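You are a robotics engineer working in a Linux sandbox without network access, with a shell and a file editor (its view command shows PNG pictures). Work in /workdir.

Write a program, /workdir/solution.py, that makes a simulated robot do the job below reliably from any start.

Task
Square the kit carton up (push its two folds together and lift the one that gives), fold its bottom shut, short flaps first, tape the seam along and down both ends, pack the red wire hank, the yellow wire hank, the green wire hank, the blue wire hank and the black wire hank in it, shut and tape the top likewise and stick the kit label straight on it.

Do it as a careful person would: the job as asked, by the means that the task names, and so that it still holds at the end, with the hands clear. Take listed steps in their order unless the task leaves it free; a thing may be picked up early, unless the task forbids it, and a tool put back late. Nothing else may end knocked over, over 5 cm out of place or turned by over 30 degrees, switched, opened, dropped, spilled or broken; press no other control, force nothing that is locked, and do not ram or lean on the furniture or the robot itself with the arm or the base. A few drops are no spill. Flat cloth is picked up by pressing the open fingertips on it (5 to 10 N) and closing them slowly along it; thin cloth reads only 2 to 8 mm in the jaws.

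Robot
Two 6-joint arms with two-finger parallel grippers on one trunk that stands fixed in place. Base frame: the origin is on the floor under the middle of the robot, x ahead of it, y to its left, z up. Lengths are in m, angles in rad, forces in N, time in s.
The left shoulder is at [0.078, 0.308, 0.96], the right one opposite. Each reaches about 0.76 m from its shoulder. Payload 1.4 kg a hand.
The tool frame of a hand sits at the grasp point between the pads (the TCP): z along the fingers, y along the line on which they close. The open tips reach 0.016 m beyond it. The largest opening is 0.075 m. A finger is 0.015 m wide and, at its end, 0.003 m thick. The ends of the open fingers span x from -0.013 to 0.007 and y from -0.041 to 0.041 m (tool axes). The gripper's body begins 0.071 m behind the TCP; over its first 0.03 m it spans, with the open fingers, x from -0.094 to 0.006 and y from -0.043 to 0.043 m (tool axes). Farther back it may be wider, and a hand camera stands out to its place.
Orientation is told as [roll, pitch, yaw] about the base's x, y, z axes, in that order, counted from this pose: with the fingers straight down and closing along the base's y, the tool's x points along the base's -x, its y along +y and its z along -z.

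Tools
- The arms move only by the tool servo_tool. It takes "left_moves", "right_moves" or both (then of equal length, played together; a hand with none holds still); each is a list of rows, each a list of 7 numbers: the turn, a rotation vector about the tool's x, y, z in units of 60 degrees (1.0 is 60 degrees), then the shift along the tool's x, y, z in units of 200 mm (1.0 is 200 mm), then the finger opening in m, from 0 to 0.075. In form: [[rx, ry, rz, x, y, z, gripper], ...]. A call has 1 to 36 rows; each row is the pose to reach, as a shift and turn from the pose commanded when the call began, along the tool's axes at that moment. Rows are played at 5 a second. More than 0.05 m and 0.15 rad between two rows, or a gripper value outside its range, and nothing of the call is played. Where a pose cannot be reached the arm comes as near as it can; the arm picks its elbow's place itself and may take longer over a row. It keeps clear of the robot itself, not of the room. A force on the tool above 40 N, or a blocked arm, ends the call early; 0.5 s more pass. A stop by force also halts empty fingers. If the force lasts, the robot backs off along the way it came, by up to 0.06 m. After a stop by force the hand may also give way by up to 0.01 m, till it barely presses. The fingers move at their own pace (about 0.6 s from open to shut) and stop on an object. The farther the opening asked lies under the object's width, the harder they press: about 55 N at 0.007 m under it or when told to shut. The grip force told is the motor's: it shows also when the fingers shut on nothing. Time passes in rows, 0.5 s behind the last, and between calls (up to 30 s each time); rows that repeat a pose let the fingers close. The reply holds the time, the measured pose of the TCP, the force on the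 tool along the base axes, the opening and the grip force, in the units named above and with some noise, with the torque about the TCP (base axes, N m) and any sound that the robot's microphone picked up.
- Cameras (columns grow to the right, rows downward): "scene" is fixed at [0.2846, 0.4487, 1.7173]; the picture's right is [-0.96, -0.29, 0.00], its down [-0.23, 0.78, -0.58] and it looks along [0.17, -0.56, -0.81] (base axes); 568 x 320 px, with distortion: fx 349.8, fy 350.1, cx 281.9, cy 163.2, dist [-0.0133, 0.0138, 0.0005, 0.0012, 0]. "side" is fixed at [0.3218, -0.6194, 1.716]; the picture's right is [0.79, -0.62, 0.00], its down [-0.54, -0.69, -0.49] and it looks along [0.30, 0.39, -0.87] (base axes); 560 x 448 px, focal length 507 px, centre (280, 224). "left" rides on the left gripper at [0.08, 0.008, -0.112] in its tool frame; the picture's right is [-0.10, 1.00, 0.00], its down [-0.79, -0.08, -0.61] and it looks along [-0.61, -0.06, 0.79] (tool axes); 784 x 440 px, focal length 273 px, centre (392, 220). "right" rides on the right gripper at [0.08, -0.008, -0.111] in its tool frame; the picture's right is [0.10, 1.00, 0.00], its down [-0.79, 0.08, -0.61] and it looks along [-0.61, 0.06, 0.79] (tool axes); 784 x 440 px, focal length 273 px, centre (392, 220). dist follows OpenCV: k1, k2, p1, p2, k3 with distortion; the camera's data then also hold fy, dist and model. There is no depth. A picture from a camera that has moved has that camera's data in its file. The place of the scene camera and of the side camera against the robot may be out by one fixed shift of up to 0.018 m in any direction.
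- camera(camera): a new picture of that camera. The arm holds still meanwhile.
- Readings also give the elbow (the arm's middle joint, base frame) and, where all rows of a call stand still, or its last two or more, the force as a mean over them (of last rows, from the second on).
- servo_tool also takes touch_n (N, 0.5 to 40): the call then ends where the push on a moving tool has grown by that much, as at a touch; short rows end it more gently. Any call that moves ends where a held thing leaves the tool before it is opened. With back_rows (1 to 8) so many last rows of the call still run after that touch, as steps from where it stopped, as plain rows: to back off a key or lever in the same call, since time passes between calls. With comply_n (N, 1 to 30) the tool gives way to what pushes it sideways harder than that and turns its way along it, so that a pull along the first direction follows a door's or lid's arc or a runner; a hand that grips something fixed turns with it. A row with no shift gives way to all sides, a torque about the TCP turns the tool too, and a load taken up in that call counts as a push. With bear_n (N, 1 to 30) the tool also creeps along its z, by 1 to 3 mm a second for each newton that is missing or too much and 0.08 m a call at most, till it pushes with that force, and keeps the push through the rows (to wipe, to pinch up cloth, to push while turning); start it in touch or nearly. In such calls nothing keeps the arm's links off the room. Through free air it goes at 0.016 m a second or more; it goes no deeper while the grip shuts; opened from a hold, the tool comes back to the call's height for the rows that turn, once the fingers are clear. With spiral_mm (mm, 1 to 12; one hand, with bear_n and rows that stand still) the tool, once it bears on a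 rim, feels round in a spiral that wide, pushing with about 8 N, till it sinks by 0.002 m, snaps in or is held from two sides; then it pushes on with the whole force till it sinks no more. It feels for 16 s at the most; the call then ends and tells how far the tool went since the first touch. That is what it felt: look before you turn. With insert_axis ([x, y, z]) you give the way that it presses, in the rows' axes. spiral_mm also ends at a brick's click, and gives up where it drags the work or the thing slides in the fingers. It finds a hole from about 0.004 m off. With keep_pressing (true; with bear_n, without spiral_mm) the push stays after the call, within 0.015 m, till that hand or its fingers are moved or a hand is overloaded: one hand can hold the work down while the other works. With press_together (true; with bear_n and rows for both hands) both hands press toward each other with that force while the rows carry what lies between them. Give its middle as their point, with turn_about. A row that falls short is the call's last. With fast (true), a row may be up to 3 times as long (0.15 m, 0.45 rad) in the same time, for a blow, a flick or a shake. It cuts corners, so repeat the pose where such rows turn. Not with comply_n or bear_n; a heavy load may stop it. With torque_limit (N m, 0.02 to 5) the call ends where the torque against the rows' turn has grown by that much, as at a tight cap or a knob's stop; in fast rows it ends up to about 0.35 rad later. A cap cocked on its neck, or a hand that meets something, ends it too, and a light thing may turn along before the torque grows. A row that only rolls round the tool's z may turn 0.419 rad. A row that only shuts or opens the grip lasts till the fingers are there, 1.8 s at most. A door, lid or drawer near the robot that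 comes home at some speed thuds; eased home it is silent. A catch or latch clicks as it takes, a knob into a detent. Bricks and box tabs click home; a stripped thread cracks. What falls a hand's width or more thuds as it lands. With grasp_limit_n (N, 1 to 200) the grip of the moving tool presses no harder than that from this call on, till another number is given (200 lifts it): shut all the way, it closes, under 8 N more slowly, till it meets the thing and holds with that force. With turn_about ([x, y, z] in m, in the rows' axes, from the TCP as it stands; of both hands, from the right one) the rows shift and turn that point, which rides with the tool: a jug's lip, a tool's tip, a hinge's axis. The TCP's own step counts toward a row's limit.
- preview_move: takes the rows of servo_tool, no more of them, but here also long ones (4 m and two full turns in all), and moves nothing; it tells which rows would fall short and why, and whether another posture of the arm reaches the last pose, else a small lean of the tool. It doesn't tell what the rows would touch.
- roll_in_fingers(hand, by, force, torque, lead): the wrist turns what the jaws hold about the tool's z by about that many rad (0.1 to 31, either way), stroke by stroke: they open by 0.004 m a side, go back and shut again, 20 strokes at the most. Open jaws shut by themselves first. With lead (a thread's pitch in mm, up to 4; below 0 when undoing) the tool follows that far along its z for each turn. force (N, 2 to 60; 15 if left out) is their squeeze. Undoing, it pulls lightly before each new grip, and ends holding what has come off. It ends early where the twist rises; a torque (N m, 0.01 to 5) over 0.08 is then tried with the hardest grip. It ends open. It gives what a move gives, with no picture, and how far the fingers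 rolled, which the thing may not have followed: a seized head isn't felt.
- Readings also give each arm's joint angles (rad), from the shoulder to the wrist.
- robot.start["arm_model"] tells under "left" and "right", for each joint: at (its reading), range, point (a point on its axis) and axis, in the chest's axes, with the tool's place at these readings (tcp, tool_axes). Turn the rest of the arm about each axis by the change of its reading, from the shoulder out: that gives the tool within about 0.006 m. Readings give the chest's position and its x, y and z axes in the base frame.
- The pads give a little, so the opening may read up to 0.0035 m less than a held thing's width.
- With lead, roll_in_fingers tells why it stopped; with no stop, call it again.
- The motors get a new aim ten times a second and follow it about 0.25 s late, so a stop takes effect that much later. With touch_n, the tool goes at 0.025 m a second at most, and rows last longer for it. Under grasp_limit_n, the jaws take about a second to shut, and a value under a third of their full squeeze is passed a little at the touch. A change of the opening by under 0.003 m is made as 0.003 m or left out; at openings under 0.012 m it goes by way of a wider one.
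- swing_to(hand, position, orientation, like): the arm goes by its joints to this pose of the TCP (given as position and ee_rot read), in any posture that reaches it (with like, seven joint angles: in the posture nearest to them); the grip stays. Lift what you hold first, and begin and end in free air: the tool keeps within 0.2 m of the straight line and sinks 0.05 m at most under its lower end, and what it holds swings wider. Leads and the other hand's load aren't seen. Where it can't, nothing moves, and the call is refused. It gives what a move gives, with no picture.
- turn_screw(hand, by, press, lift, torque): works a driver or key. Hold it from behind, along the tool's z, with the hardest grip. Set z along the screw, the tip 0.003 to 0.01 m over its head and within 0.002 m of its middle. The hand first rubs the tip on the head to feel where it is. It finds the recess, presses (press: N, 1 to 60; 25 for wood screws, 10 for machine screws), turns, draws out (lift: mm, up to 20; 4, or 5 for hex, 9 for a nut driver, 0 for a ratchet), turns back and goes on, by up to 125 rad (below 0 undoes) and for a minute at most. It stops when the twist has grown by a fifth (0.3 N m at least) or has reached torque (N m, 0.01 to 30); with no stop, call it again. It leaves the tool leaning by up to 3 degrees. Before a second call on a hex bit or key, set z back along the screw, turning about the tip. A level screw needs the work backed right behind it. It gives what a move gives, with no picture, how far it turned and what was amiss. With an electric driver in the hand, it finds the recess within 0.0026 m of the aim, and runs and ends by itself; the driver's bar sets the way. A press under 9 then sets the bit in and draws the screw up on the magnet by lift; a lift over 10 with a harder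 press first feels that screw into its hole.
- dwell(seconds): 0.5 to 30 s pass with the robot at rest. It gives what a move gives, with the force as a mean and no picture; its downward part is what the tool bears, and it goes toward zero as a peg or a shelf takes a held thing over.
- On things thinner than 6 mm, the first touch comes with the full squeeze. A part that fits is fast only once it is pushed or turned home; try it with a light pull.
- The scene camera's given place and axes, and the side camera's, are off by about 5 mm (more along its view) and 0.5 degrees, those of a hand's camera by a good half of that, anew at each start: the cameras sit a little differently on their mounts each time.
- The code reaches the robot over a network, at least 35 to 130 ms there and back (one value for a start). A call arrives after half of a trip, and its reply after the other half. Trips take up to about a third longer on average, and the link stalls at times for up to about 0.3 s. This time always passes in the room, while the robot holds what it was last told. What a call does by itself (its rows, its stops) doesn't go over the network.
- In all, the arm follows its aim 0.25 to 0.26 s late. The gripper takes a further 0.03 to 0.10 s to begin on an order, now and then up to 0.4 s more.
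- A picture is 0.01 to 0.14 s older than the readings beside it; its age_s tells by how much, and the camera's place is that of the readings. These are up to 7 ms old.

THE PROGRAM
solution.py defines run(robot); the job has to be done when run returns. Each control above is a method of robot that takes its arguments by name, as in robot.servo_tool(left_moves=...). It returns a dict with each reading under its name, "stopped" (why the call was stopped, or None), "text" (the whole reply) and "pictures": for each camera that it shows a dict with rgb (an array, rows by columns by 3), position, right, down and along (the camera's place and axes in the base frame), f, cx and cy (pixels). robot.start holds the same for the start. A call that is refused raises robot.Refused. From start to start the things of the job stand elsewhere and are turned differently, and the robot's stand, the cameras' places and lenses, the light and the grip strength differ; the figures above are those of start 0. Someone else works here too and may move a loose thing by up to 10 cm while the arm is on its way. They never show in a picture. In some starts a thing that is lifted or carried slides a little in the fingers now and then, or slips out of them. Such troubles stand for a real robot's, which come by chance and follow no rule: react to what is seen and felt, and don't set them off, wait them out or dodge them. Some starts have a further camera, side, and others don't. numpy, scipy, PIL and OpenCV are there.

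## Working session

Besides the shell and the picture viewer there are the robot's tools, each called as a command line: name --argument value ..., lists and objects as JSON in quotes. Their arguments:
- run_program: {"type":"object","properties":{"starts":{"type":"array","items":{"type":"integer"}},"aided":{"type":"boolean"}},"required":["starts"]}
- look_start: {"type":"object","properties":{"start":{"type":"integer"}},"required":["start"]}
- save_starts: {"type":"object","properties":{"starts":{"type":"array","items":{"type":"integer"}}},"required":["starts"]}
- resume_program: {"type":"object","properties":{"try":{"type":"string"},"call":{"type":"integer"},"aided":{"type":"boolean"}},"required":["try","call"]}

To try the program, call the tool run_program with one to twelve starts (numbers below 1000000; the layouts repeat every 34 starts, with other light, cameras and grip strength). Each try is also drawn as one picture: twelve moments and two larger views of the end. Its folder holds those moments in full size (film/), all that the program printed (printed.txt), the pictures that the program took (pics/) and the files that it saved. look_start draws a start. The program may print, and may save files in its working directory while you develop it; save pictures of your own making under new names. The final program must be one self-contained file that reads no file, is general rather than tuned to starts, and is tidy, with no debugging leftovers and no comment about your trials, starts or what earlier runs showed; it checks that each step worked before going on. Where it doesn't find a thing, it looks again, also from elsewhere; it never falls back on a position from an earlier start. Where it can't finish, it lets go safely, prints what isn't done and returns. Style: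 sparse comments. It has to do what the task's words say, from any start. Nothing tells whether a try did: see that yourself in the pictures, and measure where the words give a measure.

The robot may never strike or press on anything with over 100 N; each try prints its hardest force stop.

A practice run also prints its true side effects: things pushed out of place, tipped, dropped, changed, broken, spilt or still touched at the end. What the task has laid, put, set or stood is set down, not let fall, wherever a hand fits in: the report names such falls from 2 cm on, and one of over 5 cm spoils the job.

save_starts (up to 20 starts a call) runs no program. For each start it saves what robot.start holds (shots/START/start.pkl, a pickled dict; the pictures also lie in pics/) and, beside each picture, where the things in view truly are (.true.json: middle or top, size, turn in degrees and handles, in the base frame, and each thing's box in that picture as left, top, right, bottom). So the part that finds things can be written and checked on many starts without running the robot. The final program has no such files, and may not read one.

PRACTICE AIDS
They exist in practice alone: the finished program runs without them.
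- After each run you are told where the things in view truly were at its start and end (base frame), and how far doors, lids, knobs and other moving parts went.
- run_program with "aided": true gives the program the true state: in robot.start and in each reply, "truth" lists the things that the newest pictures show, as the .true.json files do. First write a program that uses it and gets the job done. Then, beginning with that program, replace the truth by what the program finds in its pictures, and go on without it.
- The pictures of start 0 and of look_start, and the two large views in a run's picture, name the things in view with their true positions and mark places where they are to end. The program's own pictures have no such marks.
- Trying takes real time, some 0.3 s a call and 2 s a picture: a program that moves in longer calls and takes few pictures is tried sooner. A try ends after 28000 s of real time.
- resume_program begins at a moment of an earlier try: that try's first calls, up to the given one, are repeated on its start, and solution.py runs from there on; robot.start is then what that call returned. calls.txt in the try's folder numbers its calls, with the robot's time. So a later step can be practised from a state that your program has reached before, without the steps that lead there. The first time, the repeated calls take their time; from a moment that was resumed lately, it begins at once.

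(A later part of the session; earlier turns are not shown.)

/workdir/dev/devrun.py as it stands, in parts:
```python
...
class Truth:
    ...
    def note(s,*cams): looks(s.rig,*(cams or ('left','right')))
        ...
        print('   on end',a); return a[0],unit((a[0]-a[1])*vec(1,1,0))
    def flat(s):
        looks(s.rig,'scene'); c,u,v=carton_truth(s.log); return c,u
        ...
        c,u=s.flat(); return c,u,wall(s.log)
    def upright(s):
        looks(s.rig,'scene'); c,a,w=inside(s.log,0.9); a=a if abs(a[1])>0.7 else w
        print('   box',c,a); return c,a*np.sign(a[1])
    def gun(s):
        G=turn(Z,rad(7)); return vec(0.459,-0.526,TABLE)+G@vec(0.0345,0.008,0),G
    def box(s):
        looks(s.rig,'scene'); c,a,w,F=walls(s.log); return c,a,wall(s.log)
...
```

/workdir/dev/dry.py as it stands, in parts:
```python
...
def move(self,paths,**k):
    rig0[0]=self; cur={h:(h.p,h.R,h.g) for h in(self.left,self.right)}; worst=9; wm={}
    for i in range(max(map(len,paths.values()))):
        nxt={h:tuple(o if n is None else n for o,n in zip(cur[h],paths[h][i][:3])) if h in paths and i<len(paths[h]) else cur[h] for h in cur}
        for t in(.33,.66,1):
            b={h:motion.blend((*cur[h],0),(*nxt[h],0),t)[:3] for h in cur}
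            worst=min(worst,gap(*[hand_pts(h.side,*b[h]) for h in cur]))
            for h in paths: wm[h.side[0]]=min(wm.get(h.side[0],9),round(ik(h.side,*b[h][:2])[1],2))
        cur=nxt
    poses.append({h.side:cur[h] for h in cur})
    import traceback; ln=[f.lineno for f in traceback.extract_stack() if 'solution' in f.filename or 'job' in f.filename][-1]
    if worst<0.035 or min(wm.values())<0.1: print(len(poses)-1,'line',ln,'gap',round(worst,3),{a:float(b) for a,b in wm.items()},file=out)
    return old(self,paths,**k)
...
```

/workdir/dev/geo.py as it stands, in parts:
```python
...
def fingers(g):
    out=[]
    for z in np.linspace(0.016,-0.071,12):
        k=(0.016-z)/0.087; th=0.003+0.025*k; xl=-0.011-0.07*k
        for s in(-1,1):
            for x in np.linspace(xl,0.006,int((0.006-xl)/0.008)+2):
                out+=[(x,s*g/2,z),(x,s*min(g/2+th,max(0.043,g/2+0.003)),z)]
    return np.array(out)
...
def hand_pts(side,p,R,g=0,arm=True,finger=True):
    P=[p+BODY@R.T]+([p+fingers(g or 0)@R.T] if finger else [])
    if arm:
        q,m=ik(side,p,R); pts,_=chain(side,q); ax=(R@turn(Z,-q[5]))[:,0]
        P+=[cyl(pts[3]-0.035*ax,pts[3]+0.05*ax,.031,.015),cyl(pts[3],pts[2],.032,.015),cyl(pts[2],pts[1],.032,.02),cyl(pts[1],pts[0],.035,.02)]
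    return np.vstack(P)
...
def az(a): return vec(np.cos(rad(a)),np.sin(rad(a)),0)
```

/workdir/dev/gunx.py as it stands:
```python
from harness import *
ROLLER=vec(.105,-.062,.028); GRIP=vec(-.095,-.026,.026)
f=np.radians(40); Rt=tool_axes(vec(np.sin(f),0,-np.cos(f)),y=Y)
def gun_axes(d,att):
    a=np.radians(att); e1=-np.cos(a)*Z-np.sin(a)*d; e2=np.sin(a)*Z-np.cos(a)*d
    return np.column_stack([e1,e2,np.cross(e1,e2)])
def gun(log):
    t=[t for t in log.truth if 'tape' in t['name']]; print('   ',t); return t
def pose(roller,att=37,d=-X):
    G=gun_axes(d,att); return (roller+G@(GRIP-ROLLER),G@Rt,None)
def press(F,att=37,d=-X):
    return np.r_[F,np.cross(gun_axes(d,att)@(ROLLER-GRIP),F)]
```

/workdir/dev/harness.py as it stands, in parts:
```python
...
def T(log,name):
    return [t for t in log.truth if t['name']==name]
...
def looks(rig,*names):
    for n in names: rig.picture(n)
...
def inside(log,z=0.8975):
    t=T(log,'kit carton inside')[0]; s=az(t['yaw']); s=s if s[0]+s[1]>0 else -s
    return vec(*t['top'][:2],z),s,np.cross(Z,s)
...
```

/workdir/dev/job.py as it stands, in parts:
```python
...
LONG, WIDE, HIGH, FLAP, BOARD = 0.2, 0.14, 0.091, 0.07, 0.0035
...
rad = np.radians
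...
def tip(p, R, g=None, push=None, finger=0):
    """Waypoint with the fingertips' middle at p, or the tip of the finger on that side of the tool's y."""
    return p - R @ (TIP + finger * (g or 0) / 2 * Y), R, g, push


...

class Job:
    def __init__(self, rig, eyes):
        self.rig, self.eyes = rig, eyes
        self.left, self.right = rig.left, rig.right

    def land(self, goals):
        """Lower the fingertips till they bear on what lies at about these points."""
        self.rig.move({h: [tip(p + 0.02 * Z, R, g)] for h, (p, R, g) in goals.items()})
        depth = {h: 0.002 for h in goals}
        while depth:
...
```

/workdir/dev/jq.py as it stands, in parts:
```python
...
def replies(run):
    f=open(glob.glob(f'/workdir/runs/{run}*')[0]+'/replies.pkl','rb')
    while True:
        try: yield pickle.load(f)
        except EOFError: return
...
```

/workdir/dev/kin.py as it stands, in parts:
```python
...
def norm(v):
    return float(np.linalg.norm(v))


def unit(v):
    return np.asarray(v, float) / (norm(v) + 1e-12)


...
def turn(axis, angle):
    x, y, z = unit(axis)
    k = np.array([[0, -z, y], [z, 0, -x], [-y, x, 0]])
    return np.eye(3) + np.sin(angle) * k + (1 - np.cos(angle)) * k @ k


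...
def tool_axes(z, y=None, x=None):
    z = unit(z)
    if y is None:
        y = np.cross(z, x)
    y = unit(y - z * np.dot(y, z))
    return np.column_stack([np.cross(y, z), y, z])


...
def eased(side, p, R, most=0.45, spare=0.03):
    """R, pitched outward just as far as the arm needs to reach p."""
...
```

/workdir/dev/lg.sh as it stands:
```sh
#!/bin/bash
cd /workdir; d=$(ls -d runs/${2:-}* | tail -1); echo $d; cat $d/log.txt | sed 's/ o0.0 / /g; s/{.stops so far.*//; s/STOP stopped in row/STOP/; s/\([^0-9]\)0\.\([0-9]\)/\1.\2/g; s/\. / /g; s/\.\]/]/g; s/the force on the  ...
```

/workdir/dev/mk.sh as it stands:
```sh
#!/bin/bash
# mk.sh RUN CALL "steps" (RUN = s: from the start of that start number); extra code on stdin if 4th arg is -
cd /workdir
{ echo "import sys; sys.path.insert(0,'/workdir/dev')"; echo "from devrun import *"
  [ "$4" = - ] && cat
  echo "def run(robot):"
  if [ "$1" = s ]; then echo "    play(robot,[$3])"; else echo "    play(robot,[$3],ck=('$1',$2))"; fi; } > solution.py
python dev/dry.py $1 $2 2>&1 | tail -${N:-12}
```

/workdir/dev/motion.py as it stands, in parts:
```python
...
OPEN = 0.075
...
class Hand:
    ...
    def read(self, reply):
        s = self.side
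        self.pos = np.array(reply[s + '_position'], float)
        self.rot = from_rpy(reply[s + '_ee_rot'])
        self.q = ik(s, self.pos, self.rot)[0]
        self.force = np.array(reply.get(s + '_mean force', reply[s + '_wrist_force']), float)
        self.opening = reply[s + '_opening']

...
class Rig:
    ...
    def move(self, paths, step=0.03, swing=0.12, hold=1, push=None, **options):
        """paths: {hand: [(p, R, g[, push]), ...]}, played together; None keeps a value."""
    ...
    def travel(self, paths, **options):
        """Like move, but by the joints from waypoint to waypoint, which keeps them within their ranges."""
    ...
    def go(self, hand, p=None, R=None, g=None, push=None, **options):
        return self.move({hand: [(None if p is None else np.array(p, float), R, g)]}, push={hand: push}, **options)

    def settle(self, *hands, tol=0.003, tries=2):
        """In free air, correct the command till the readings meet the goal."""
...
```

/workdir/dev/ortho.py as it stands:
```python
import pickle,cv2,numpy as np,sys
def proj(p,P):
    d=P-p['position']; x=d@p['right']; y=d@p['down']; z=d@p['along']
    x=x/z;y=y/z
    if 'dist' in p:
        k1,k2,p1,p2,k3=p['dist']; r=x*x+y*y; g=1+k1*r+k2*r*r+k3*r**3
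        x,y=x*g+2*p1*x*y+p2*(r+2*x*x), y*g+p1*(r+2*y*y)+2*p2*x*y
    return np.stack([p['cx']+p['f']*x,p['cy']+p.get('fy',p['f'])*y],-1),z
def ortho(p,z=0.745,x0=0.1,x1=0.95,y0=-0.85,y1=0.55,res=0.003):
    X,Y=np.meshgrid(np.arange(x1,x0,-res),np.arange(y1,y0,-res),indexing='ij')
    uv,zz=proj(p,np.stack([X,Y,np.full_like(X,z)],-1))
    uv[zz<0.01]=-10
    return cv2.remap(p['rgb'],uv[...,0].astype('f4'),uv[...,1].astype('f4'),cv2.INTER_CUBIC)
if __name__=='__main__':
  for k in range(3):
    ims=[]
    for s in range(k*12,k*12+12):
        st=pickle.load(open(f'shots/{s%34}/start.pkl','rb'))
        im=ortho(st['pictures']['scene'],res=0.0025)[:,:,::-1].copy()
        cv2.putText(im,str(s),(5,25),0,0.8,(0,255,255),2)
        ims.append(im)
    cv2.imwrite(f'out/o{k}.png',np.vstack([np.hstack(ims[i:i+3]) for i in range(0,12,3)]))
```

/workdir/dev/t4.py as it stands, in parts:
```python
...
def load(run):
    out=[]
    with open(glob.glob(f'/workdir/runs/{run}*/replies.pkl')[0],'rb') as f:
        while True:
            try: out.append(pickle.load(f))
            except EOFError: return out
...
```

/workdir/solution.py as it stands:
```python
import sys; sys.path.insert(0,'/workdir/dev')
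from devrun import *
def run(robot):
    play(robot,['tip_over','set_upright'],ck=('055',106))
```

View /workdir/out/a.png

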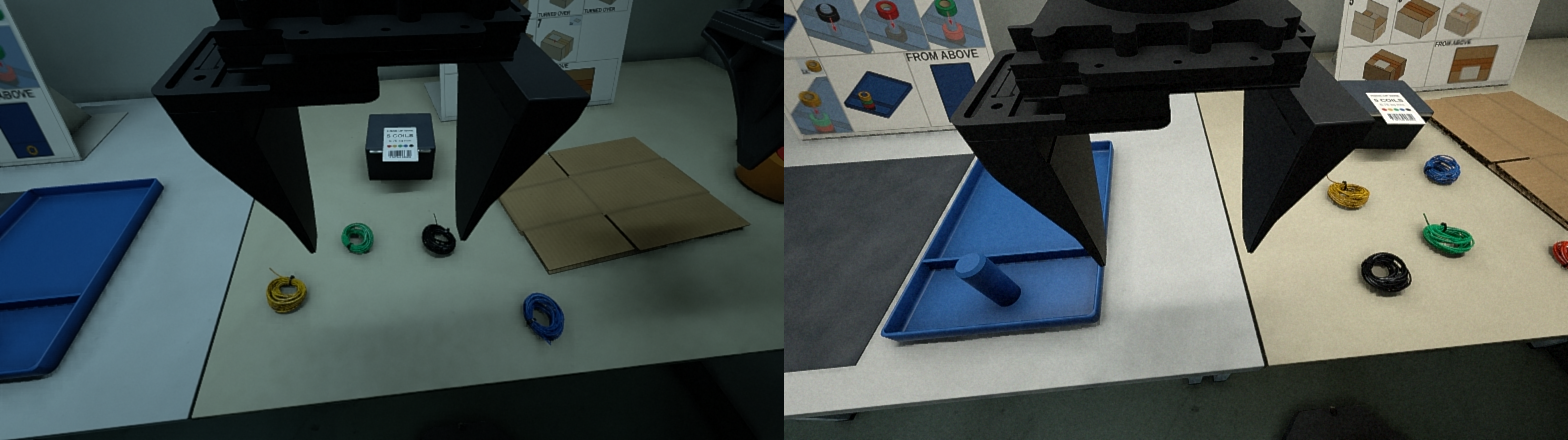

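```bash
cd /workdir; python - <<'E'
s=open('dev/geo.py').read()
s=s.replace("th=0.003+0.025*k","th=min(0.031,0.003+0.033*k)").replace("s*min(g/2+th,max(0.043,g/2+0.003))","s*(g/2+th)")
open('dev/geo.py','w').write(s)
E
cat > /tmp/a.py <<'E'
import sys; sys.path.insert(0,'/workdir/dev')
from devrun import *
from geo import *
import itertools
def clear(P,c,s,w):
    d=P-c; a,b,z=np.abs(d@s)-0.0985,np.abs(d@w)-0.0685,P[:,2]-0.903
    wall=np.where((a<0)&(b<0),-np.maximum(a,b),np.hypot(np.maximum(a,0),np.maximum(b,0)))
    return np.hypot(wall,np.maximum(z,0))
for c,yaw in ((vec(.43,-.12,0),-90),(vec(.43,-.12,0),-75),(vec(.43,-.12,0),-50),(vec(.43,-.08,0),-70)):
  s=az(yaw); w=np.cross(Z,s)
  print(c,yaw,norm((c-vec(.06,.3,0))[:2]))
  for b in(.04,-.04):
   for a in(-.025,.025,.07):
    best=[]
    for pit,rol,yw in itertools.product((-.15,-.07,0,.07,.14),np.arange(0,.6,.075),(-.3,-.15,0,.15,.3)):
        e=np.sign(b)*w; R=tool_axes(-Z+pit*e+rol*s,x=turn(Z,yw)@e); p=tip(vec(*c[:2],0.758+0.023*rol)+a*s+b*w,R)[0]
        m=ik('left',p,R)[1]
        if m>0.02:
            P=hand_pts('left',p,R,0.056); body=hand_pts('left',p,R,0.056,arm=False); body=body[(body[:,2]<0.9)&((body-p)@R[:,0]<0.02)]
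            out=max((np.abs((body-c)@s)-.0985).max(),(np.abs((body-c)@w)-.0685).max())
            best.append((round(float(min(-out,clear(P,c,s,w).min())),3),pit,round(float(rol),2),yw,round(float(m),2)))
    print('  ',a,b,sorted(best)[::-1][:3])
E
python /tmp/a.py
```

```text
[ 0.43 -0.12  0.  ] -90 0.5597320787662612
   -0.025 0.04 [(0.001, 0.07, 0.15, 0.3, 0.04), (0.0, 0.07, 0.07, 0.3, 0.05), (-0.003, 0.07, 0.22, 0.3, 0.03)]
   0.025 0.04 [(0.003, 0, 0.45, 0.3, 0.04), (0.003, 0, 0.38, 0.3, 0.05), (0.002, 0.07, 0.53, 0.3, 0.06)]
   0.07 0.04 [(-0.003, 0, 0.53, 0.3, 0.04), (-0.005, 0.07, 0.53, 0.3, 0.11), (-0.006, 0.14, 0.53, 0.3, 0.14)]
   -0.025 -0.04 [(0.008, 0, 0.07, 0, 0.04), (0.008, -0.07, 0.07, 0, 0.14), (0.007, -0.07, 0.0, 0, 0.03)]
   0.025 -0.04 [(0.009, 0, 0.3, 0.15, 0.11), (0.008, 0, 0.3, 0, 0.07), (0.008, -0.07, 0.22, 0, 0.07)]
   0.07 -0.04 [(0.001, 0, 0.53, 0, 0.1), (0.001, -0.07, 0.53, 0, 0.19), (0.001, -0.15, 0.53, 0, 0.28)]
[ 0.43 -0.12  0.  ] -75 0.5597320787662612
   -0.025 0.04 [(0.009, 0.07, 0.0, 0, 0.03), (0.008, 0.07, 0.07, 0, 0.02), (0.007, 0, 0.07, 0.15, 0.06)]
   0.025 0.04 [(0.01, 0.07, 0.22, 0, 0.05), (0.009, 0.07, 0.3, 0, 0.05), (0.008, 0, 0.3, 0, 0.03)]
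   0.07 0.04 [(0.001, 0.14, 0.53, 0, 0.11), (0.001, 0.07, 0.53, 0, 0.09), (0.001, 0, 0.53, 0, 0.07)]
   -0.025 -0.04 [(0.008, 0.07, 0.07, 0, 0.03), (0.008, 0, 0.07, 0, 0.1), (0.008, -0.07, 0.07, 0, 0.16)]
   0.025 -0.04 [(0.009, 0.07, 0.3, 0, 0.06), (0.009, 0, 0.3, 0.15, 0.18), (0.009, 0, 0.22, 0.15, 0.05)]
   0.07 -0.04 [(0.001, 0.07, 0.53, 0, 0.09), (0.001, 0, 0.53, 0, 0.15), (0.001, -0.07, 0.53, 0, 0.21)]
[ 0.43 -0.12  0.  ] -50 0.5597320787662612
   -0.025 0.04 [(0.008, 0.07, 0.07, 0, 0.14), (0.008, 0, 0.07, 0, 0.14), (0.008, -0.07, 0.07, 0, 0.13)]
   0.025 0.04 [(0.01, 0.07, 0.22, 0, 0.04), (0.01, 0, 0.22, -0.15, 0.09), (0.009, 0.07, 0.3, 0, 0.18)]
   0.07 0.04 [(0.001, 0.14, 0.53, 0, 0.17), (0.001, 0.07, 0.53, 0, 0.19), (0.001, 0, 0.53, 0, 0.19)]
   -0.025 -0.04 [(0.008, 0.07, 0.07, 0, 0.14), (0.008, 0, 0.07, 0, 0.14), (0.008, -0.07, 0.07, 0, 0.14)]
   0.025 -0.04 [(0.01, 0.07, 0.22, 0, 0.03), (0.009, 0.07, 0.3, 0, 0.17), (0.009, 0, 0.3, 0.15, 0.23)]
   0.07 -0.04 [(0.001, 0.14, 0.53, 0, 0.16), (0.001, 0.07, 0.53, 0, 0.18), (0.001, 0, 0.53, 0, 0.19)]
[ 0.43 -0.08  0.  ] -70 0.5303772242470447
   -0.025 0.04 [(0.009, 0.07, 0.0, 0, 0.07), (0.008, 0.07, 0.07, 0, 0.06), (0.008, 0, 0.07, 0, 0.04)]
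   0.025 0.04 [(0.01, 0.07, 0.22, 0, 0.09), (0.01, 0.07, 0.15, 0, 0.09), (0.01, 0.07, 0.07, 0, 0.04)]
   0.07 0.04 [(0.001, 0.14, 0.53, 0, 0.14), (0.001, 0.07, 0.53, 0, 0.12), (0.001, 0, 0.53, 0, 0.1)]
   -0.025 -0.04 [(0.009, 0.07, 0.0, 0, 0.14), (0.008, 0.07, 0.07, 0, 0.27), (0.008, 0, 0.07, 0, 0.34)]
   0.025 -0.04 [(0.01, 0.07, 0.22, 0, 0.18), (0.01, 0.07, 0.15, 0, 0.05), (0.01, 0, 0.15, 0.15, 0.16)]
   0.07 -0.04 [(0.001, 0.14, 0.53, 0, 0.26), (0.001, 0.07, 0.53, 0, 0.33), (0.001, 0, 0.53, 0, 0.39)]
```

```bash
cd /workdir; python - <<'E'
s=open('dev/job.py').read()
s=s.replace('''class Job:
''','''def hand_points(g):
    """Points on the fingers, the gripper's body and the camera, in tool axes."""
    fingers = [(x, side * (g / 2 + 0.003 + 0.028 * k), 0.016 - 0.08 * k) for k in np.linspace(0, 1, 7) for side in (-1, 1)
               for x in np.linspace(0.006, -0.012 - 0.07 * k, 3)]
    body = [(x, y, z) for x in (-0.094, -0.044, 0.006) for y in (-0.043, 0, 0.043) for z in (-0.071, -0.1, -0.19)]
    camera = [(x, y, z) for x, z in ((0.04, -0.135), (0.063, -0.125), (0.097, -0.099), (0.112, -0.118)) for y in (-0.025, 0.025)]
    return np.array(fingers + body + camera)


def block(centre, top, along=X, half=(0, 0), radius=0.0):
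    return np.array(centre[:2]), top, along[:2], np.array(half), radius


def clearance(points, blocks):
    least = 1.0
    for centre, top, along, half, radius in blocks:
        d = np.abs((points[:, :2] - centre) @ np.array([along, (-along[1], along[0])]).T) - half
        side = np.hypot(*np.maximum(d, 0).T) + np.minimum(d.max(1), 0) - radius
        d = np.c_[side, points[:, 2] - top]
        least = min(least, (np.hypot(*np.maximum(d, 0).T) + np.minimum(d.max(1), 0)).min())
    return least


def outward(hand, p):
    return unit((p - vec(0.06, 0.3 * SIDES[hand.side], 0)) * (1, 1, 0))


class Job:
''')
s+='''
    def hank_grip(self, hand, p, blocks):
        """The hand's pose across a hank at p that keeps clearest of the blocks."""
        options = []
        for yaw in np.radians(np.arange(-105, 106, 15)):
            R = tool_axes(-Z, x=-turn(Z, yaw) @ outward(hand, p))
            at = vec(*p[:2], TABLE + 0.018)
            R = eased(hand.side, at, R, most=0.78, spare=0.08)
            at[2] = TABLE + 0.004 - min(((hand_points(0.066) @ R.T)[:, 2]).min(), -0.008)
            if ik(hand.side, at, R)[1] > 0 and abs(R[2, 1]) < 0.13 and at[2] < TABLE + 0.024:
                at = vec(*p[:2], at[2]) - (at[2] - TABLE - 0.011) * R[:, 2] * (1, 1, 0) * 0.5 + 0.003 * R[:, 0] * (1, 1, 0)
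                room = clearance(at + hand_points(0.066) @ R.T, blocks)
                options.append((min(room, 0.025) - 0.004 * abs(yaw), at, R))
        return max(options, key=lambda o: o[0]) if options else None

    def take_hank(self, hand, p, blocks):
        rig = self.rig
        room, at, R = self.hank_grip(hand, p, blocks)
        print('grip room', room)
        over = at - 0.06 * R[:, 2]
        rig.travel({hand: [(vec(*hand.p[:2], max(hand.p[2], 0.94)), None, None), (vec(*(at - 0.13 * R[:, 2])[:2], 0.94), R, 0.066)]})
        rig.move({hand: [(over, R, 0.066)]})
        rig.settle(hand)
        rig.go(hand, at, step=0.015)
        rig.go(hand, g=0, hold=3)
        rig.move({hand: [(at + 0.02 * Z - 0.02 * R[:, 2], R, 0), (vec(*(at - 0.13 * R[:, 2])[:2], 0.95), R, 0)]})
        return hand.opening > 0.03

    def put_in(self, hand, c, along, a, side, height):
        rig = self.rig
        across = side * np.cross(Z, along)
        slot = vec(*c[:2], TABLE + height) + a * along
        R = tool_axes(-Z + 0.05 * across + (0.14 + 4 * a) * along, x=across)
        up = lambda h: h * Z - h * 0.6 * R[:, 2] * (1, 1, 0)
        way = [tip(slot + 0.014 * across + up(0.185), R), tip(slot + 0.018 * across + up(0.12), R),
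               tip(slot + 0.036 * across + up(0.07), R), tip(slot + 0.038 * across, R)]
        rig.travel({hand: way[:1]})
        rig.settle(hand)
        rig.move({hand: way[1:]}, step=0.015)
        self.eyes.note('scene', hand.side)
        rig.go(hand, g=hand.opening + 0.009, hold=2)
        rig.move({hand: way[2::-1]}, step=0.025)

    def pack(self):
        L = self.left
        self.rig.travel({self.right: [(vec(0.3, -0.38, 1.02), DOWN, OPEN)]})
        for a, side, height in ((0.028, -1, 0.017), (-0.028, -1, 0.015), (0.028, 1, 0.017), (-0.028, 1, 0.015), (0, -1, 0.034)):
            c, along = self.eyes.upright()
            hanks = [h for h in self.eyes.hanks() if norm((h - c)[:2]) > 0.1]
            p = min(hanks, key=lambda h: norm(h - vec(0.06, 0.3, 0.75)))
            blocks = [block(h, TABLE + 0.026, radius=0.026) for h in hanks if h is not p] + self.eyes.fixtures()
            self.take_hank(L, p, blocks + [block(c, TABLE + 0.165, along, (0.104, 0.074))])
            self.put_in(L, c, -along, a, side, height)

    def carry_box(self, spot, yaw, hinge):
        """Take the box by the flap at its right or far right end and set it down at that spot and turn."""
        rig, R = self.rig, self.right
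        c, along = self.eyes.upright()
        grip = vec(*c[:2], hinge + 0.055) - (LONG / 2 + 0.002) * along
        hold = tool_axes(-Z, y=along)
        turning = turn(Z, rad(yaw) - np.arctan2(along[1], along[0]))
        end = vec(*spot[:2], grip[2]) - (LONG / 2 + 0.002) * az(yaw)
        rig.travel({R: [(grip + 0.06 * Z, hold, 0.05)]})
        rig.move({R: [(grip, None, None)]})
        rig.move({R: [(None, None, 0)]}, hold=4)
        rig.move({R: [(grip + 0.008 * Z, None, None), (end + 0.008 * Z, turning @ hold, None), (end, None, None)]})
        rig.move({R: [(None, None, 0.04)]}, hold=3)
        rig.move({R: [(end + 0.06 * Z, None, None)]})
'''
open('dev/job.py','w').write(s)
s=open('dev/devrun.py').read()
s=s.replace("    def flat(s):","""    def hanks(s):
        looks(s.rig,'scene'); H=[vec(*t['centre']) for t in T(s.log,'wire hank')]; print('   hanks',*H); return H
    def fixtures(s):
        return [block(vec(.636,.13),0.815,az(-6),(.06,.06))]
    def flat(s):""",1)
s=s.replace("c,a,w=inside(s.log,0.9)","c,a,w=inside(s.log,0.9 if T(s.log,'kit carton inside')[0]['top'][2]>0.8 else 0.8315)")
open('dev/devrun.py','w').write(s)
E
dev/mk.sh 063 129 "('carry_box',vec(.43,-.14,0),108,0.83),'pack'"
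```

```text
    play(robot,[('carry_box',vec(.43,-.14,0),108,0.83),'pack'],ck=('063',129))
    ~~~~^^^^^^^^^^^^^^^^^^^^^^^^^^^^^^^^^^^^^^^^^^^^^^^^^^^^^^^^^^^^^^^^^^^^^^
  File "/workdir/dev/devrun.py", line 33, in play
    (name(job,*args) if callable(name) else getattr(job,name)(*args))
                                            ~~~~~~~~~~~~~~~~~^^^^^^^
  File "/workdir/dev/job.py", line 354, in carry_box
    c, along = self.eyes.upright()
               ~~~~~~~~~~~~~~~~~^^
  File "/workdir/dev/devrun.py", line 23, in upright
    looks(s.rig,'scene'); c,a,w=inside(s.log,0.9 if T(s.log,'kit carton inside')[0]['top'][2]>0.8 else 0.8315); a=a if abs(a[1])>0.7 else w
                                                    ~~~~~~~~~~~~~~~~~~~~~~~~~~~~^^^
IndexError: list index out of range
```

```bash
cd /workdir; python - <<'E'
s=open('dev/devrun.py').read()
i=s.index("    def upright(s):"); j=s.index("    def gun(s):")
s=s[:i]+'''    def upright(s):
        looks(s.rig,'scene'); t=T(s.log,'kit carton')[0]; u=az(t['yaw']); high=t['centre'][2]>0.82
        th=rad(wall(s.log) if wall(s.log)>0 else 90); n=np.cross(Z,u)*(1 if high else -1)
        c=vec(*t['centre'][:2],0.9 if high else 0.8315)+0.0715*(u*np.cos(th)+n*np.sin(th)); a=u if abs(u[1])>0.6 else n
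        print('   box',c,a); return c,a*np.sign(a[1])
'''+s[j:]
open('dev/devrun.py','w').write(s)
E
dev/mk.sh 063 129 "('carry_box',vec(.43,-.14,0),108,0.83),'pack'"
```

```text
7 line 317 gap 0.493 {'l': 0.04}
12 line 333 gap 0.171 {'l': 0.05}
13 line 335 gap 0.164 {'l': -0.52}
14 line 337 gap 0.201 {'l': 0.06}
15 line 338 gap 0.128 {'l': -0.67}
16 line 317 gap 0.142 {'l': 0.05}
21 line 333 gap 0.185 {'l': 0.0}
22 line 335 gap 0.174 {'l': -0.61}
23 line 337 gap 0.214 {'l': 0.07}
24 line 338 gap 0.142 {'l': -0.81}
25 line 317 gap 0.156 {'l': -0.01}
30 line 333 gap 0.159 {'l': -0.16}
```

```bash
cd /workdir; cat >> dev/devrun.py <<'E'
E
sed -i 's/for h in paths: wm\[h.side\[0\]\]=min(wm.get(h.side\[0\],9),round(ik(h.side,\*b\[h\]\[:2\])\[1\],2))/for h in paths: wm[h.side[0]]=min(wm.get(h.side[0],9),round(ik(h.side,b[h][0],eased(h.side,*b[h][:2]))[1],2))/; s/min(wm.values())<0.1/min(wm.values())<0.02/' dev/dry.py; N=8 dev/mk.sh 063 129 "('carry_box',vec(.43,-.14,0),108,0.83),'pack'"; python dev/dry.py 063 129 2>&1 | grep -i -E "error|failed"
```

```text
           ~~~~~~~~~^^^^^^^^^^^^^^^^^^^^^^^^^^^^^^^^^^^^^^^^^^
  File "/workdir/dev/dry.py", line 42, in move
    return old(self,paths,**k)
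  File "/workdir/dev/motion.py", line 129, in move
    raise Failed(f'the {h.side} hand cannot reach {poses[h][worst + 1][0].round(3)} {v[worst][0].round(2)}')
motion.Failed: the left hand cannot reach [ 0.44  -0.135  0.95 ] [-0.88  1.14  0.24  1.5   0.11  2.22]
24 line 338 gap 0.142 {'l': -0.02}
30 line 333 gap 0.159 {'l': -0.16}
    raise Failed(f'the {h.side} hand cannot reach {poses[h][worst + 1][0].round(3)} {v[worst][0].round(2)}')
motion.Failed: the left hand cannot reach [ 0.44  -0.135  0.95 ] [-0.88  1.14  0.24  1.5   0.11  2.22]
```

resume_program --try "runs/063_start20" --call 129 --aided true

```text
start 20: the program crashed; ended at 312 s after 49 calls; force stops 0; side effects: none; picture: runs/064_start20/film.png
truly, at the start (base frame, m): kit carton middle [0.497, -0.132, 0.742], turned -83.0 degrees; wire hank middle [0.654, -0.028, 0.753], turned -131.0 degrees; kit carton inside top [0.458, -0.137, 0.813], turned -83.0 degrees; wire hank middle [0.385, 0.316, 0.753], turned -86.0 degrees; wire hank middle [0.45, 0.219, 0.753], turned 1.0 degrees; wire hank middle [0.305, -0.012, 0.753], turned -104.0 degrees; wire hank middle [0.444, 0.095, 0.753], turned 32.0 degrees; kit label middle [0.598, 0.134, 0.815], turned -96.0 degrees; kit carton left bottom flap middle [0.416, -0.112, 0.748], turned to 0.0 degrees (shut 90.0, open 0.0); kit carton front bottom flap middle [0.416, -0.142, 0.742], turned to 0.0 degrees (shut 90.0, open 0.0); kit carton back bottom flap middle [0.434, -0.281, 0.751], turned to 0.0 degrees (shut 90.0, open 0.0); kit carton left wall middle [0.493, -0.102, 0.748], turned to 2.0 degrees (shut 90.0, open 0.0); kit carton right bottom flap middle [0.442, -0.31, 0.744], turned to -0.0 degrees (shut 90.0, open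 0.0); kit carton back wall middle [0.515, -0.27, 0.751], turned to 178.0 degrees (shut 90.0, open 0.0); kit carton right wall middle [0.518, -0.3, 0.744], turned to 2.0 degrees (shut 90.0, open 0.0); kit carton left top flap middle [0.57, -0.092, 0.748], turned to 0.0 degrees (shut 90.0, open 0.0)
truly, at the end (base frame, m): kit carton middle [0.351, -0.087, 0.788], turned -111.0 degrees; wire hank middle [0.654, -0.028, 0.753], turned -131.0 degrees; kit carton inside top [0.284, -0.061, 0.748], turned -111.0 degrees; wire hank middle [0.236, -0.078, 0.76], turned -108.0 degrees; wire hank middle [0.45, 0.219, 0.753], turned 1.0 degrees; wire hank middle [0.316, 0.098, 0.753], turned -160.0 degrees; wire hank middle [0.444, 0.095, 0.753], turned 32.0 degrees; kit label middle [0.598, 0.134, 0.815], turned -96.0 degrees; kit carton left top flap middle [0.321, 0.036, 0.865], turned to 1.5 degrees (shut 90.0, open 0.0); kit carton left wall middle [0.321, 0.037, 0.788], turned to 92.6 degrees (shut 90.0, open 0.0); kit carton back top flap middle [0.21, -0.026, 0.867], turned to -15.1 degrees (shut 90.0, open 0.0); kit carton front top flap middle [0.348, -0.086, 0.869], turned to 5.5 degrees (shut 90.0, open 0.0); kit carton left bottom flap middle [0.307, 0.004, 0.746], turned to 89.8 degrees (shut 90.0, open 0.0); kit carton back wall middle [0.219, -0.03, 0.787], turned to 87.4 degrees (shut 90.0, open 0.0); kit carton back bottom flap middle [0.253, -0.043, 0.742], turned to 89.9 degrees (shut 90.0, open 0.0); kit carton front bottom flap middle [0.318, -0.074, 0.742], turned to 90.1 degrees (shut 90.0, open 0.0)
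truly, parts that move: kit carton left bottom flap turns from 90 (shut) to 0 (open) degrees: 0 at the start, 0 to 90 on the way, 89.8 at the end; kit carton front bottom flap turns from 90 (shut) to 0 (open) degrees: 0 at the start, 0 to 90.3 on the way, 90.1 at the end; kit carton back bottom flap turns from 90 (shut) to 0 (open) degrees: 0 at the start, 0 to 90.2 on the way, 89.9 at the end; kit carton left wall turns from 90 (shut) to 0 (open) degrees: 2 at the start, 2 to 92.6 on the way, 92.6 at the end; kit carton right bottom flap turns from 90 (shut) to 0 (open) degrees: -0 at the start, -0 to 90 on the way, 89.8 at the end; kit carton back wall turns from 90 (shut) to 0 (open) degrees: 178 at the start, 87.4 to 178 on the way, 87.4 at the end; kit carton right wall turns from 90 (shut) to 0 (open) degrees: 2 at the start, 2 to 92.6 on the way, 92.6 at the end; kit carton left top flap turns from 90 (shut) to 0 (open) degrees: 0 at the start, -2.4 to 1.5 on the way, 1.5 at the end
Traceback (most recent call last):
  File "solution.py", line 4, in run
    play(robot,[('carry_box',vec(.43,-.14,0),108,0.83),'pack'],ck=('063',129))
    ~~~~^^^^^^^^^^^^^^^^^^^^^^^^^^^^^^^^^^^^^^^^^^^^^^^^^^^^^^^^^^^^^^^^^^^^^^
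  File "/workdir/dev/devrun.py", line 35, in play
    (name(job,*args) if callable(name) else getattr(job,name)(*args))
                                            ~~~~~~~~~~~~~~~~~^^^^^^^
  File "/workdir/dev/job.py", line 349, in pack
    self.put_in(L, c, -along, a, side, height)
    ~~~~~~~~~~~^^^^^^^^^^^^^^^^^^^^^^^^^^^^^^^
  File "/workdir/dev/job.py", line 333, in put_in
    rig.travel({hand: way[:1]})
    ~~~~~~~~~~^^^^^^^^^^^^^^^^^
  File "/workdir/dev/motion.py", line 156, in travel
    return self.move(dense, step=0.045, swing=0.14, **options)
           ~~~~~~~~~^^^^^^^^^^^^^^^^^^^^^^^^^^^^^^^^^^^^^^^^^^
  File "/workdir/dev/motion.py", line 129, in move
    raise Failed(f'the {h.side} hand cannot reach {poses[h][worst + 1][0].round(3)} {v[worst][0].round(2)}')
motion.Failed: the left hand cannot reach [ 0.298 -0.052  0.958] [-0.98  0.28  1.62  1.04  0.16  2.42]
```

```bash
cd /workdir; H=120 dev/lg.sh 170 | grep -v "cam "; cat runs/064*/printed.txt | tail -3
```

```text
runs/064_start20
== ('carry_box', array([ .43, -.14,  0  ]), 108, .83)
   box [ .44  -.151  .832] [ .017 -1     0   ]
#131 t231.3  R[.441 -.253 .943][0 0 .02] F[-13 -1 -5] o.0496 e[0 0 -2][0 0 0]
      C[.511, -.153, .787] yaw-89.0 tilt90 FBF=90 FTF=1 KBF=90 KTF=1 LTF=0 RBF=90 RTF=-4 RW=93
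#132 t232.5  R[.439 -.253 .881][-0 .02 .02] F[2 1 3] o.0496 e[-2 0 -4][0 1 0]
#133 t234.6  R[.439 -.252 .88 ][.01 .01 .02] F[1 1 3] o.0025 e[-2 1 -5][0 1 0]
      C[.509, -.15, .787] yaw-87.0 tilt90 FBF=90 FTF=1 KBF=90 KTF=1 LTF=0 RBF=90 RTF=-1 RW=93
#134 t236.4  R[.462 -.235 .884][.01 -0 .31] F[1 0 2] o.0025 e[1 2 -1][1 0 0]
      C[.503, -.119, .791] yaw-71.0 tilt91 FBF=90 FTF=1 KBF=90 KTF=1 LTF=0 RBF=90 RTF=-2 RW=93
#135 t238.2  R[.459 -.235 .88 ][.01 .01 .32] F[-1 -1 2] o.0397 e[-2 2 -5][0 1 0]
      C[.502, -.119, .787] yaw-71.0 tilt90 FBF=90 FTF=1 KBF=90 KTF=1 RBF=90 RTF=-4 RW=93
#136 t239.7  R[.463 -.235 .945][.01 -.01 .32] F[-14 -4 -4] o.0397 e[1 2 -1][1 0 0]
      C[.502, -.119, .787] yaw-71.0 tilt90 FBF=90 FTF=1 KTF=1 LTF=0 RBF=90 RTF=-4 RW=93
CHECKPOINT 136
== pack
#137 t242.1  R[.299 -.38 1.021][.01 0 -0 ] F[7 -1 4] o.0747 e[-1 0 1][0 0 0]
      C[.502, -.119, .787] yaw-71.0 tilt90 FTF=1 KTF=1 LTF=0 RBF=90 RTF=-4 RW=93
   box [ .433 -.139  .832] [ .326 -.946  0   ]
   hanks [ .654 -.028  .753] [.385 .316 .753] [.45  .219 .753] [ .305 -.012  .753] [.444 .095 .753]
grip room .025
#140 t244.2  L[.381 .318 .939][.01 .01 .05] F[0 -0 4] o.0657 e[-1 2 -1][0 1 0]
#141 t245.8  L[.379 .319 .818][.01 .02 .05] F[0 -1 2] o.0657 e[-3 3 -2][0 1 0]
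      C[.502, -.119, .787] yaw-71.0 tilt90 FTF=1 KTF=1 LW=93 RBF=90 RTF=-4 RW=93
#142 t246.9  L[.383 .315 .818][-0 0 .04] F[8 1 -1] o.0657 e[1 -1 -2][0 0 0]
      C[.502, -.119, .787] yaw-71.0 tilt90 FTF=1 KTF=1 LTF=0 LW=93 RTF=-4 RW=93
#143 t248.5  L[.38 .315 .76 ][-0 .01 .05] F[-1 0 4] o.0657 e[-3 -1 0][0 1 0]
      C[.502, -.119, .787] yaw-71.0 tilt90 FTF=1 KTF=1 LW=93 RBF=90 RTF=-4 RW=93
#144 t250.1  L[.38 .314 .76 ][-0 .01 .05] F[-1 1 5] o.0524 e[-2 -1 0][0 1 0]
#145 t252.4  L[.385 .314 .951][-0 -.01 .05] F[0 1 -5] o.0524 e[3 -2 1][0 -1 0]
      C[.502, -.119, .787] yaw-71.0 tilt90 FTF=1 KTF=1 LTF=0 RBF=90 RTF=-4 RW=93
#146 t256.3  L[.421 -.146 .956][-.5 -.04 .31] F[-4 4 -0] o.0524 e[-1 -6 -2][0 0 0]
      C[.502, -.119, .787] yaw-71.0 tilt90 FBF=90 FTF=1 KBF=90 KTF=1 LTF=0 LW=93 RTF=-4 RW=93
#147 t257.3  L[.423 -.141 .951][-.48 -.05 .32] F[13 -12 3] o.0524 e[0 -1 -6][1 0 0]
#148 t258.4  L[.422 -.139 .959][-.49 -.05 .32] F[12 -12 3] o.0524 e[-1 0 1][0 0 0]
      C[.502, -.119, .787] yaw-71.0 tilt90 FTF=1 KBF=90 KTF=1 LBF=90 LTF=0 LW=93 RTF=-4 RW=93
#149 t262.5  L[.406 -.19 .798][-.4 .03 .32] F[9 -7 9] o.0524 e[2 -15 25][-4 0 1]
      C[.517, -.126, .798] yaw-73.0 tilt94 FBF=90 KBF=90 KTF=1 LBF=90 LW=93 RBF=90 RTF=-4 RW=93
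#152 t264.8  L[.407 -.192 .804][-.42 .04 .32] F[1 -1 1] o.0614 e[4 -17 31][-5 0 1] {'left hand out of reach, approached as far as the arm can': "row 1 (row 1: the arm can
      C[.518, -.126, .797] yaw-73.0 tilt94 FBF=90 KBF=90 LBF=90 LW=93 RBF=90 RTF=-4 RW=93
#153 t267.2  L[.42 -.129 .916][-.49 -.05 .31] F[11 -11 3] o.0614 e[-2 11 -42][0 0 0]
      C[.507, -.112, .787] yaw-75.0 tilt90 FTF=-1 KBF=90 LBF=90 LTF=0 LW=93 RTF=-4 RW=93
   box [ .437 -.127  .832] [ .259 -.966  0   ]
   hanks [ .654 -.028  .753] [ .406 -.17   .76 ] [.45  .219 .753] [ .305 -.012  .753] [.444 .095 .753]
grip room -.0014939890572512318
#156 t274.1  L[.307 0 .894][0 0 -2.73] F[5 -8 -0] o.0654 e[-1 11 -46][0 0 0]
      C[.372, -.095, .787] yaw-111.0 tilt90 FBF=90 FTF=-1 KBF=90 KTF=-2 LBF=90 LTF=-2 LW=93
#157 t276.0  L[.292 .015 .817][-.08 -.02 -2.73] F[-1 0 31] o.066 e[-16 26 -3][4 3 0]
      C[.363, -.08, .843] yaw-115.0 tilt115 FBF=90 FTF=18 KBF=90 KTF=-21 LBF=90 LTF=-2 LW=93
#158 t276.9 swing_to L[.302 .002 .83 ][-.04 -0 -2.74] F[-3 8 6] o.0657
      C[.363, -.085, .845] yaw-114.0 tilt116 FBF=90 FTF=7 KBF=90 KTF=-10 LBF=90 LTF=-2 LW=93
#159 t277.9  L[.305 -.005 .83 ][-.02 -0 -2.74] F[-5 11 9] o.0657 e[-3 6 10][1 1 0]
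      C[.367, -.09, .846] yaw-114.0 tilt116 FBF=90 FTF=7 KBF=90 KTF=-10 LBF=90 LTF=-2 LW=93
#160 t278.9  L[.32 -.023 .824][.06 .03 -2.73] F[0 2 11] o.0654 e[13 -12 4][-3 -3 0]
      C[.369, -.097, .838] yaw-115.0 tilt113 FBF=90 FTF=8 KBF=90 KTF=-14 LBF=90 LTF=-2 LW=93
#161 t280.6  L[.326 -.028 .808][.09 .05 -2.73] F[-1 3 27] o.0654 e[18 -17 48][-4 -5 0]
      C[.374, -.1, .831] yaw-115.0 tilt109 FBF=90 FTF=18 KBF=90 KTF=-37 LBF=90 LTF=-2 LW=93
#162 t282.4  L[.329 -.019 .778][.05 .1 -2.74] F[0 1 13] e[22 -8 18][-1 -6 0]
      C[.358, -.077, .787] yaw-107.0 tilt90 FBF=90 FTF=5 KBF=90 LBF=90 LTF=-1 LW=93 RBF=90
#163 t284.9  L[.315 -.013 .954][.01 .02 -2.75] F[1 1 -4] e[7 -2 4][0 -1 -1]
      C[.355, -.075, .788] yaw-106.0 tilt90 FBF=90 FTF=5 KTF=-15 LBF=90 LTF=-1 LW=93 RTF=-4
#164 t291.5  L[.418 -.099 .955][-.33 -.1 .26] F[-10 8 -3] e[-1 0 -2][0 0 0]
      C[.355, -.075, .788] yaw-106.0 tilt90 FBF=90 FTF=5 KTF=-15 LTF=-1 LW=93 RBF=90 RTF=-4 RW=93
#165 t295.2  L[.381 -.107 .782][-.09 .08 .26] F[7 -5 10] e[-10 3 11][0 4 0]
      C[.355, -.075, .787] yaw-106.0 tilt90 FBF=90 FTF=8 KBF=90 LBF=90 LW=93 RBF=90 RTF=-4 RW=93
#168 t296.9  L[.378 -.108 .782][-.09 .09 .26] F[8 -5 10] o.0099 e[-13 3 10][-1 4 0]
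      C[.355, -.075, .787] yaw-106.0 tilt90 FBF=90 FTF=9 KBF=90 LBF=90 LW=93 RBF=90 RTF=-4 RW=93
#169 t299.7  L[.419 -.101 .96 ][-.35 -.11 .27] F[5 -6 -1] o.0099 e[1 -2 4][-1 -1 0]
      C[.355, -.075, .788] yaw-106.0 tilt90 FBF=90 FTF=6 KTF=-15 LTF=-1 LW=93 RBF=90 RTF=-4 RW=93
   box [ .287 -.052  .832] [-.276 -.961  0   ]
   hanks [ .654 -.028  .753] [ .238 -.076  .76 ] [.45  .219 .753] [.317 .093 .753] [.444 .095 .753]
grip room -.020198828458030723
#172 t302.4  L[.312 .093 .938][.01 0 .36] F[6 -5 2] o.0657 e[-2 1 -2][0 0 0]
      C[.355, -.075, .788] yaw-106.0 tilt90 FBF=90 FTF=6 KBF=90 KTF=-15 LBF=90 LTF=-1 LW=93
#173 t304.0  L[.31 .095 .818][.02 0 .36] F[-1 -2 4] o.0657 e[-4 3 -2][1 1 -1]
      C[.355, -.077, .787] yaw-107.0 tilt90 FBF=90 FTF=6 KBF=90 KTF=-15 LBF=90 LTF=2 LW=93
#174 t305.1  L[.317 .089 .82 ][-0 -0 .37] F[-6 4 1] o.0657 e[2 -3 0][0 0 0]
      C[.357, -.081, .788] yaw-108.0 tilt90 FBF=90 FTF=6 KBF=90 KTF=-15 LBF=90 LTF=2 LW=93
#175 t306.1  L[.315 .091 .819][-0 0 .38] F[7 -5 0] o.0657 e[1 -1 -1][0 0 0]
#176 t307.7  L[.289 .091 .778][.01 .13 .38] F[-1 1 15] o.0657 e[-25 -1 18][-2 7 1]
      C[.35, -.087, .789] yaw-111.0 tilt91 FBF=90 FTF=6 KBF=90 KTF=-23 LBF=90 LTF=2 LW=93
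#177 t309.6  L[.285 .091 .776][.01 .14 .37] F[-2 2 13] e[-29 -1 16][-2 8 0]
      C[.35, -.087, .789] yaw-111.0 tilt91 FBF=90 FTF=6 KBF=90 KTF=-25 LBF=90 LTF=2 LW=93
#178 t311.8  L[.317 .088 .953][-.03 .02 .38] F[1 1 -4] e[2 -4 3][-2 0 1]
      C[.351, -.087, .788] yaw-111.0 tilt90 FBF=90 FTF=6 KBF=90 KTF=-15 LBF=90 LTF=2 LW=93
  File "/workdir/dev/motion.py", line 129, in move
    raise Failed(f'the {h.side} hand cannot reach {poses[h][worst + 1][0].round(3)} {v[worst][0].round(2)}')
motion.Failed: the left hand cannot reach [ 0.298 -0.052  0.958] [-0.98  0.28  1.62  1.04  0.16  2.42]
```

```bash
cd /workdir; python dev/crop.py 064 0.42 -0.15 0.88 0.2 3 150 ; cp out/a.png out/b.png; python dev/sheet.py 064 1 1 151; python - <<'E'
import cv2,numpy as np,pickle
a=cv2.imread('/workdir/out/a.png');b=cv2.imread('/workdir/out/b.png')[:,:500]
cv2.imwrite('/workdir/out/a.png',np.hstack([cv2.resize(b,(600,600)),cv2.copyMakeBorder(a,0,160,0,0,0)]))
f=open('/workdir/runs/064_start20/replies.pkl','rb')
while True:
    try: r=pickle.load(f)
    except EOFError: break
    if r[0]==152: print({k:v for k,v in r[3].items() if 'reach' in k}, r[2])
E
```

```text
/workdir/runs/064_start20 1
{'left hand out of reach, approached as far as the arm can': "row 1 (row 1: the arm can't take that pose from this posture; short by 0.0 m and 0.087 rad)"} {'left_moves': [[-1.0598559461205824e-15, -2.7816938872686272e-15, -5.105908960079925e-16, 0.0, 0.0, 0.0, 0.0614], [-1.0598559461205824e-15, -2.7816938872686272e-15, -5.105908960079925e-16, 0.0, 0.0, 0.0, 0.0614], [-1.0598559461205824e-15, -2.7816938872686272e-15, -5.105908960079925e-16, 0.0, 0.0, 0.0, 0.0614]]}
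```

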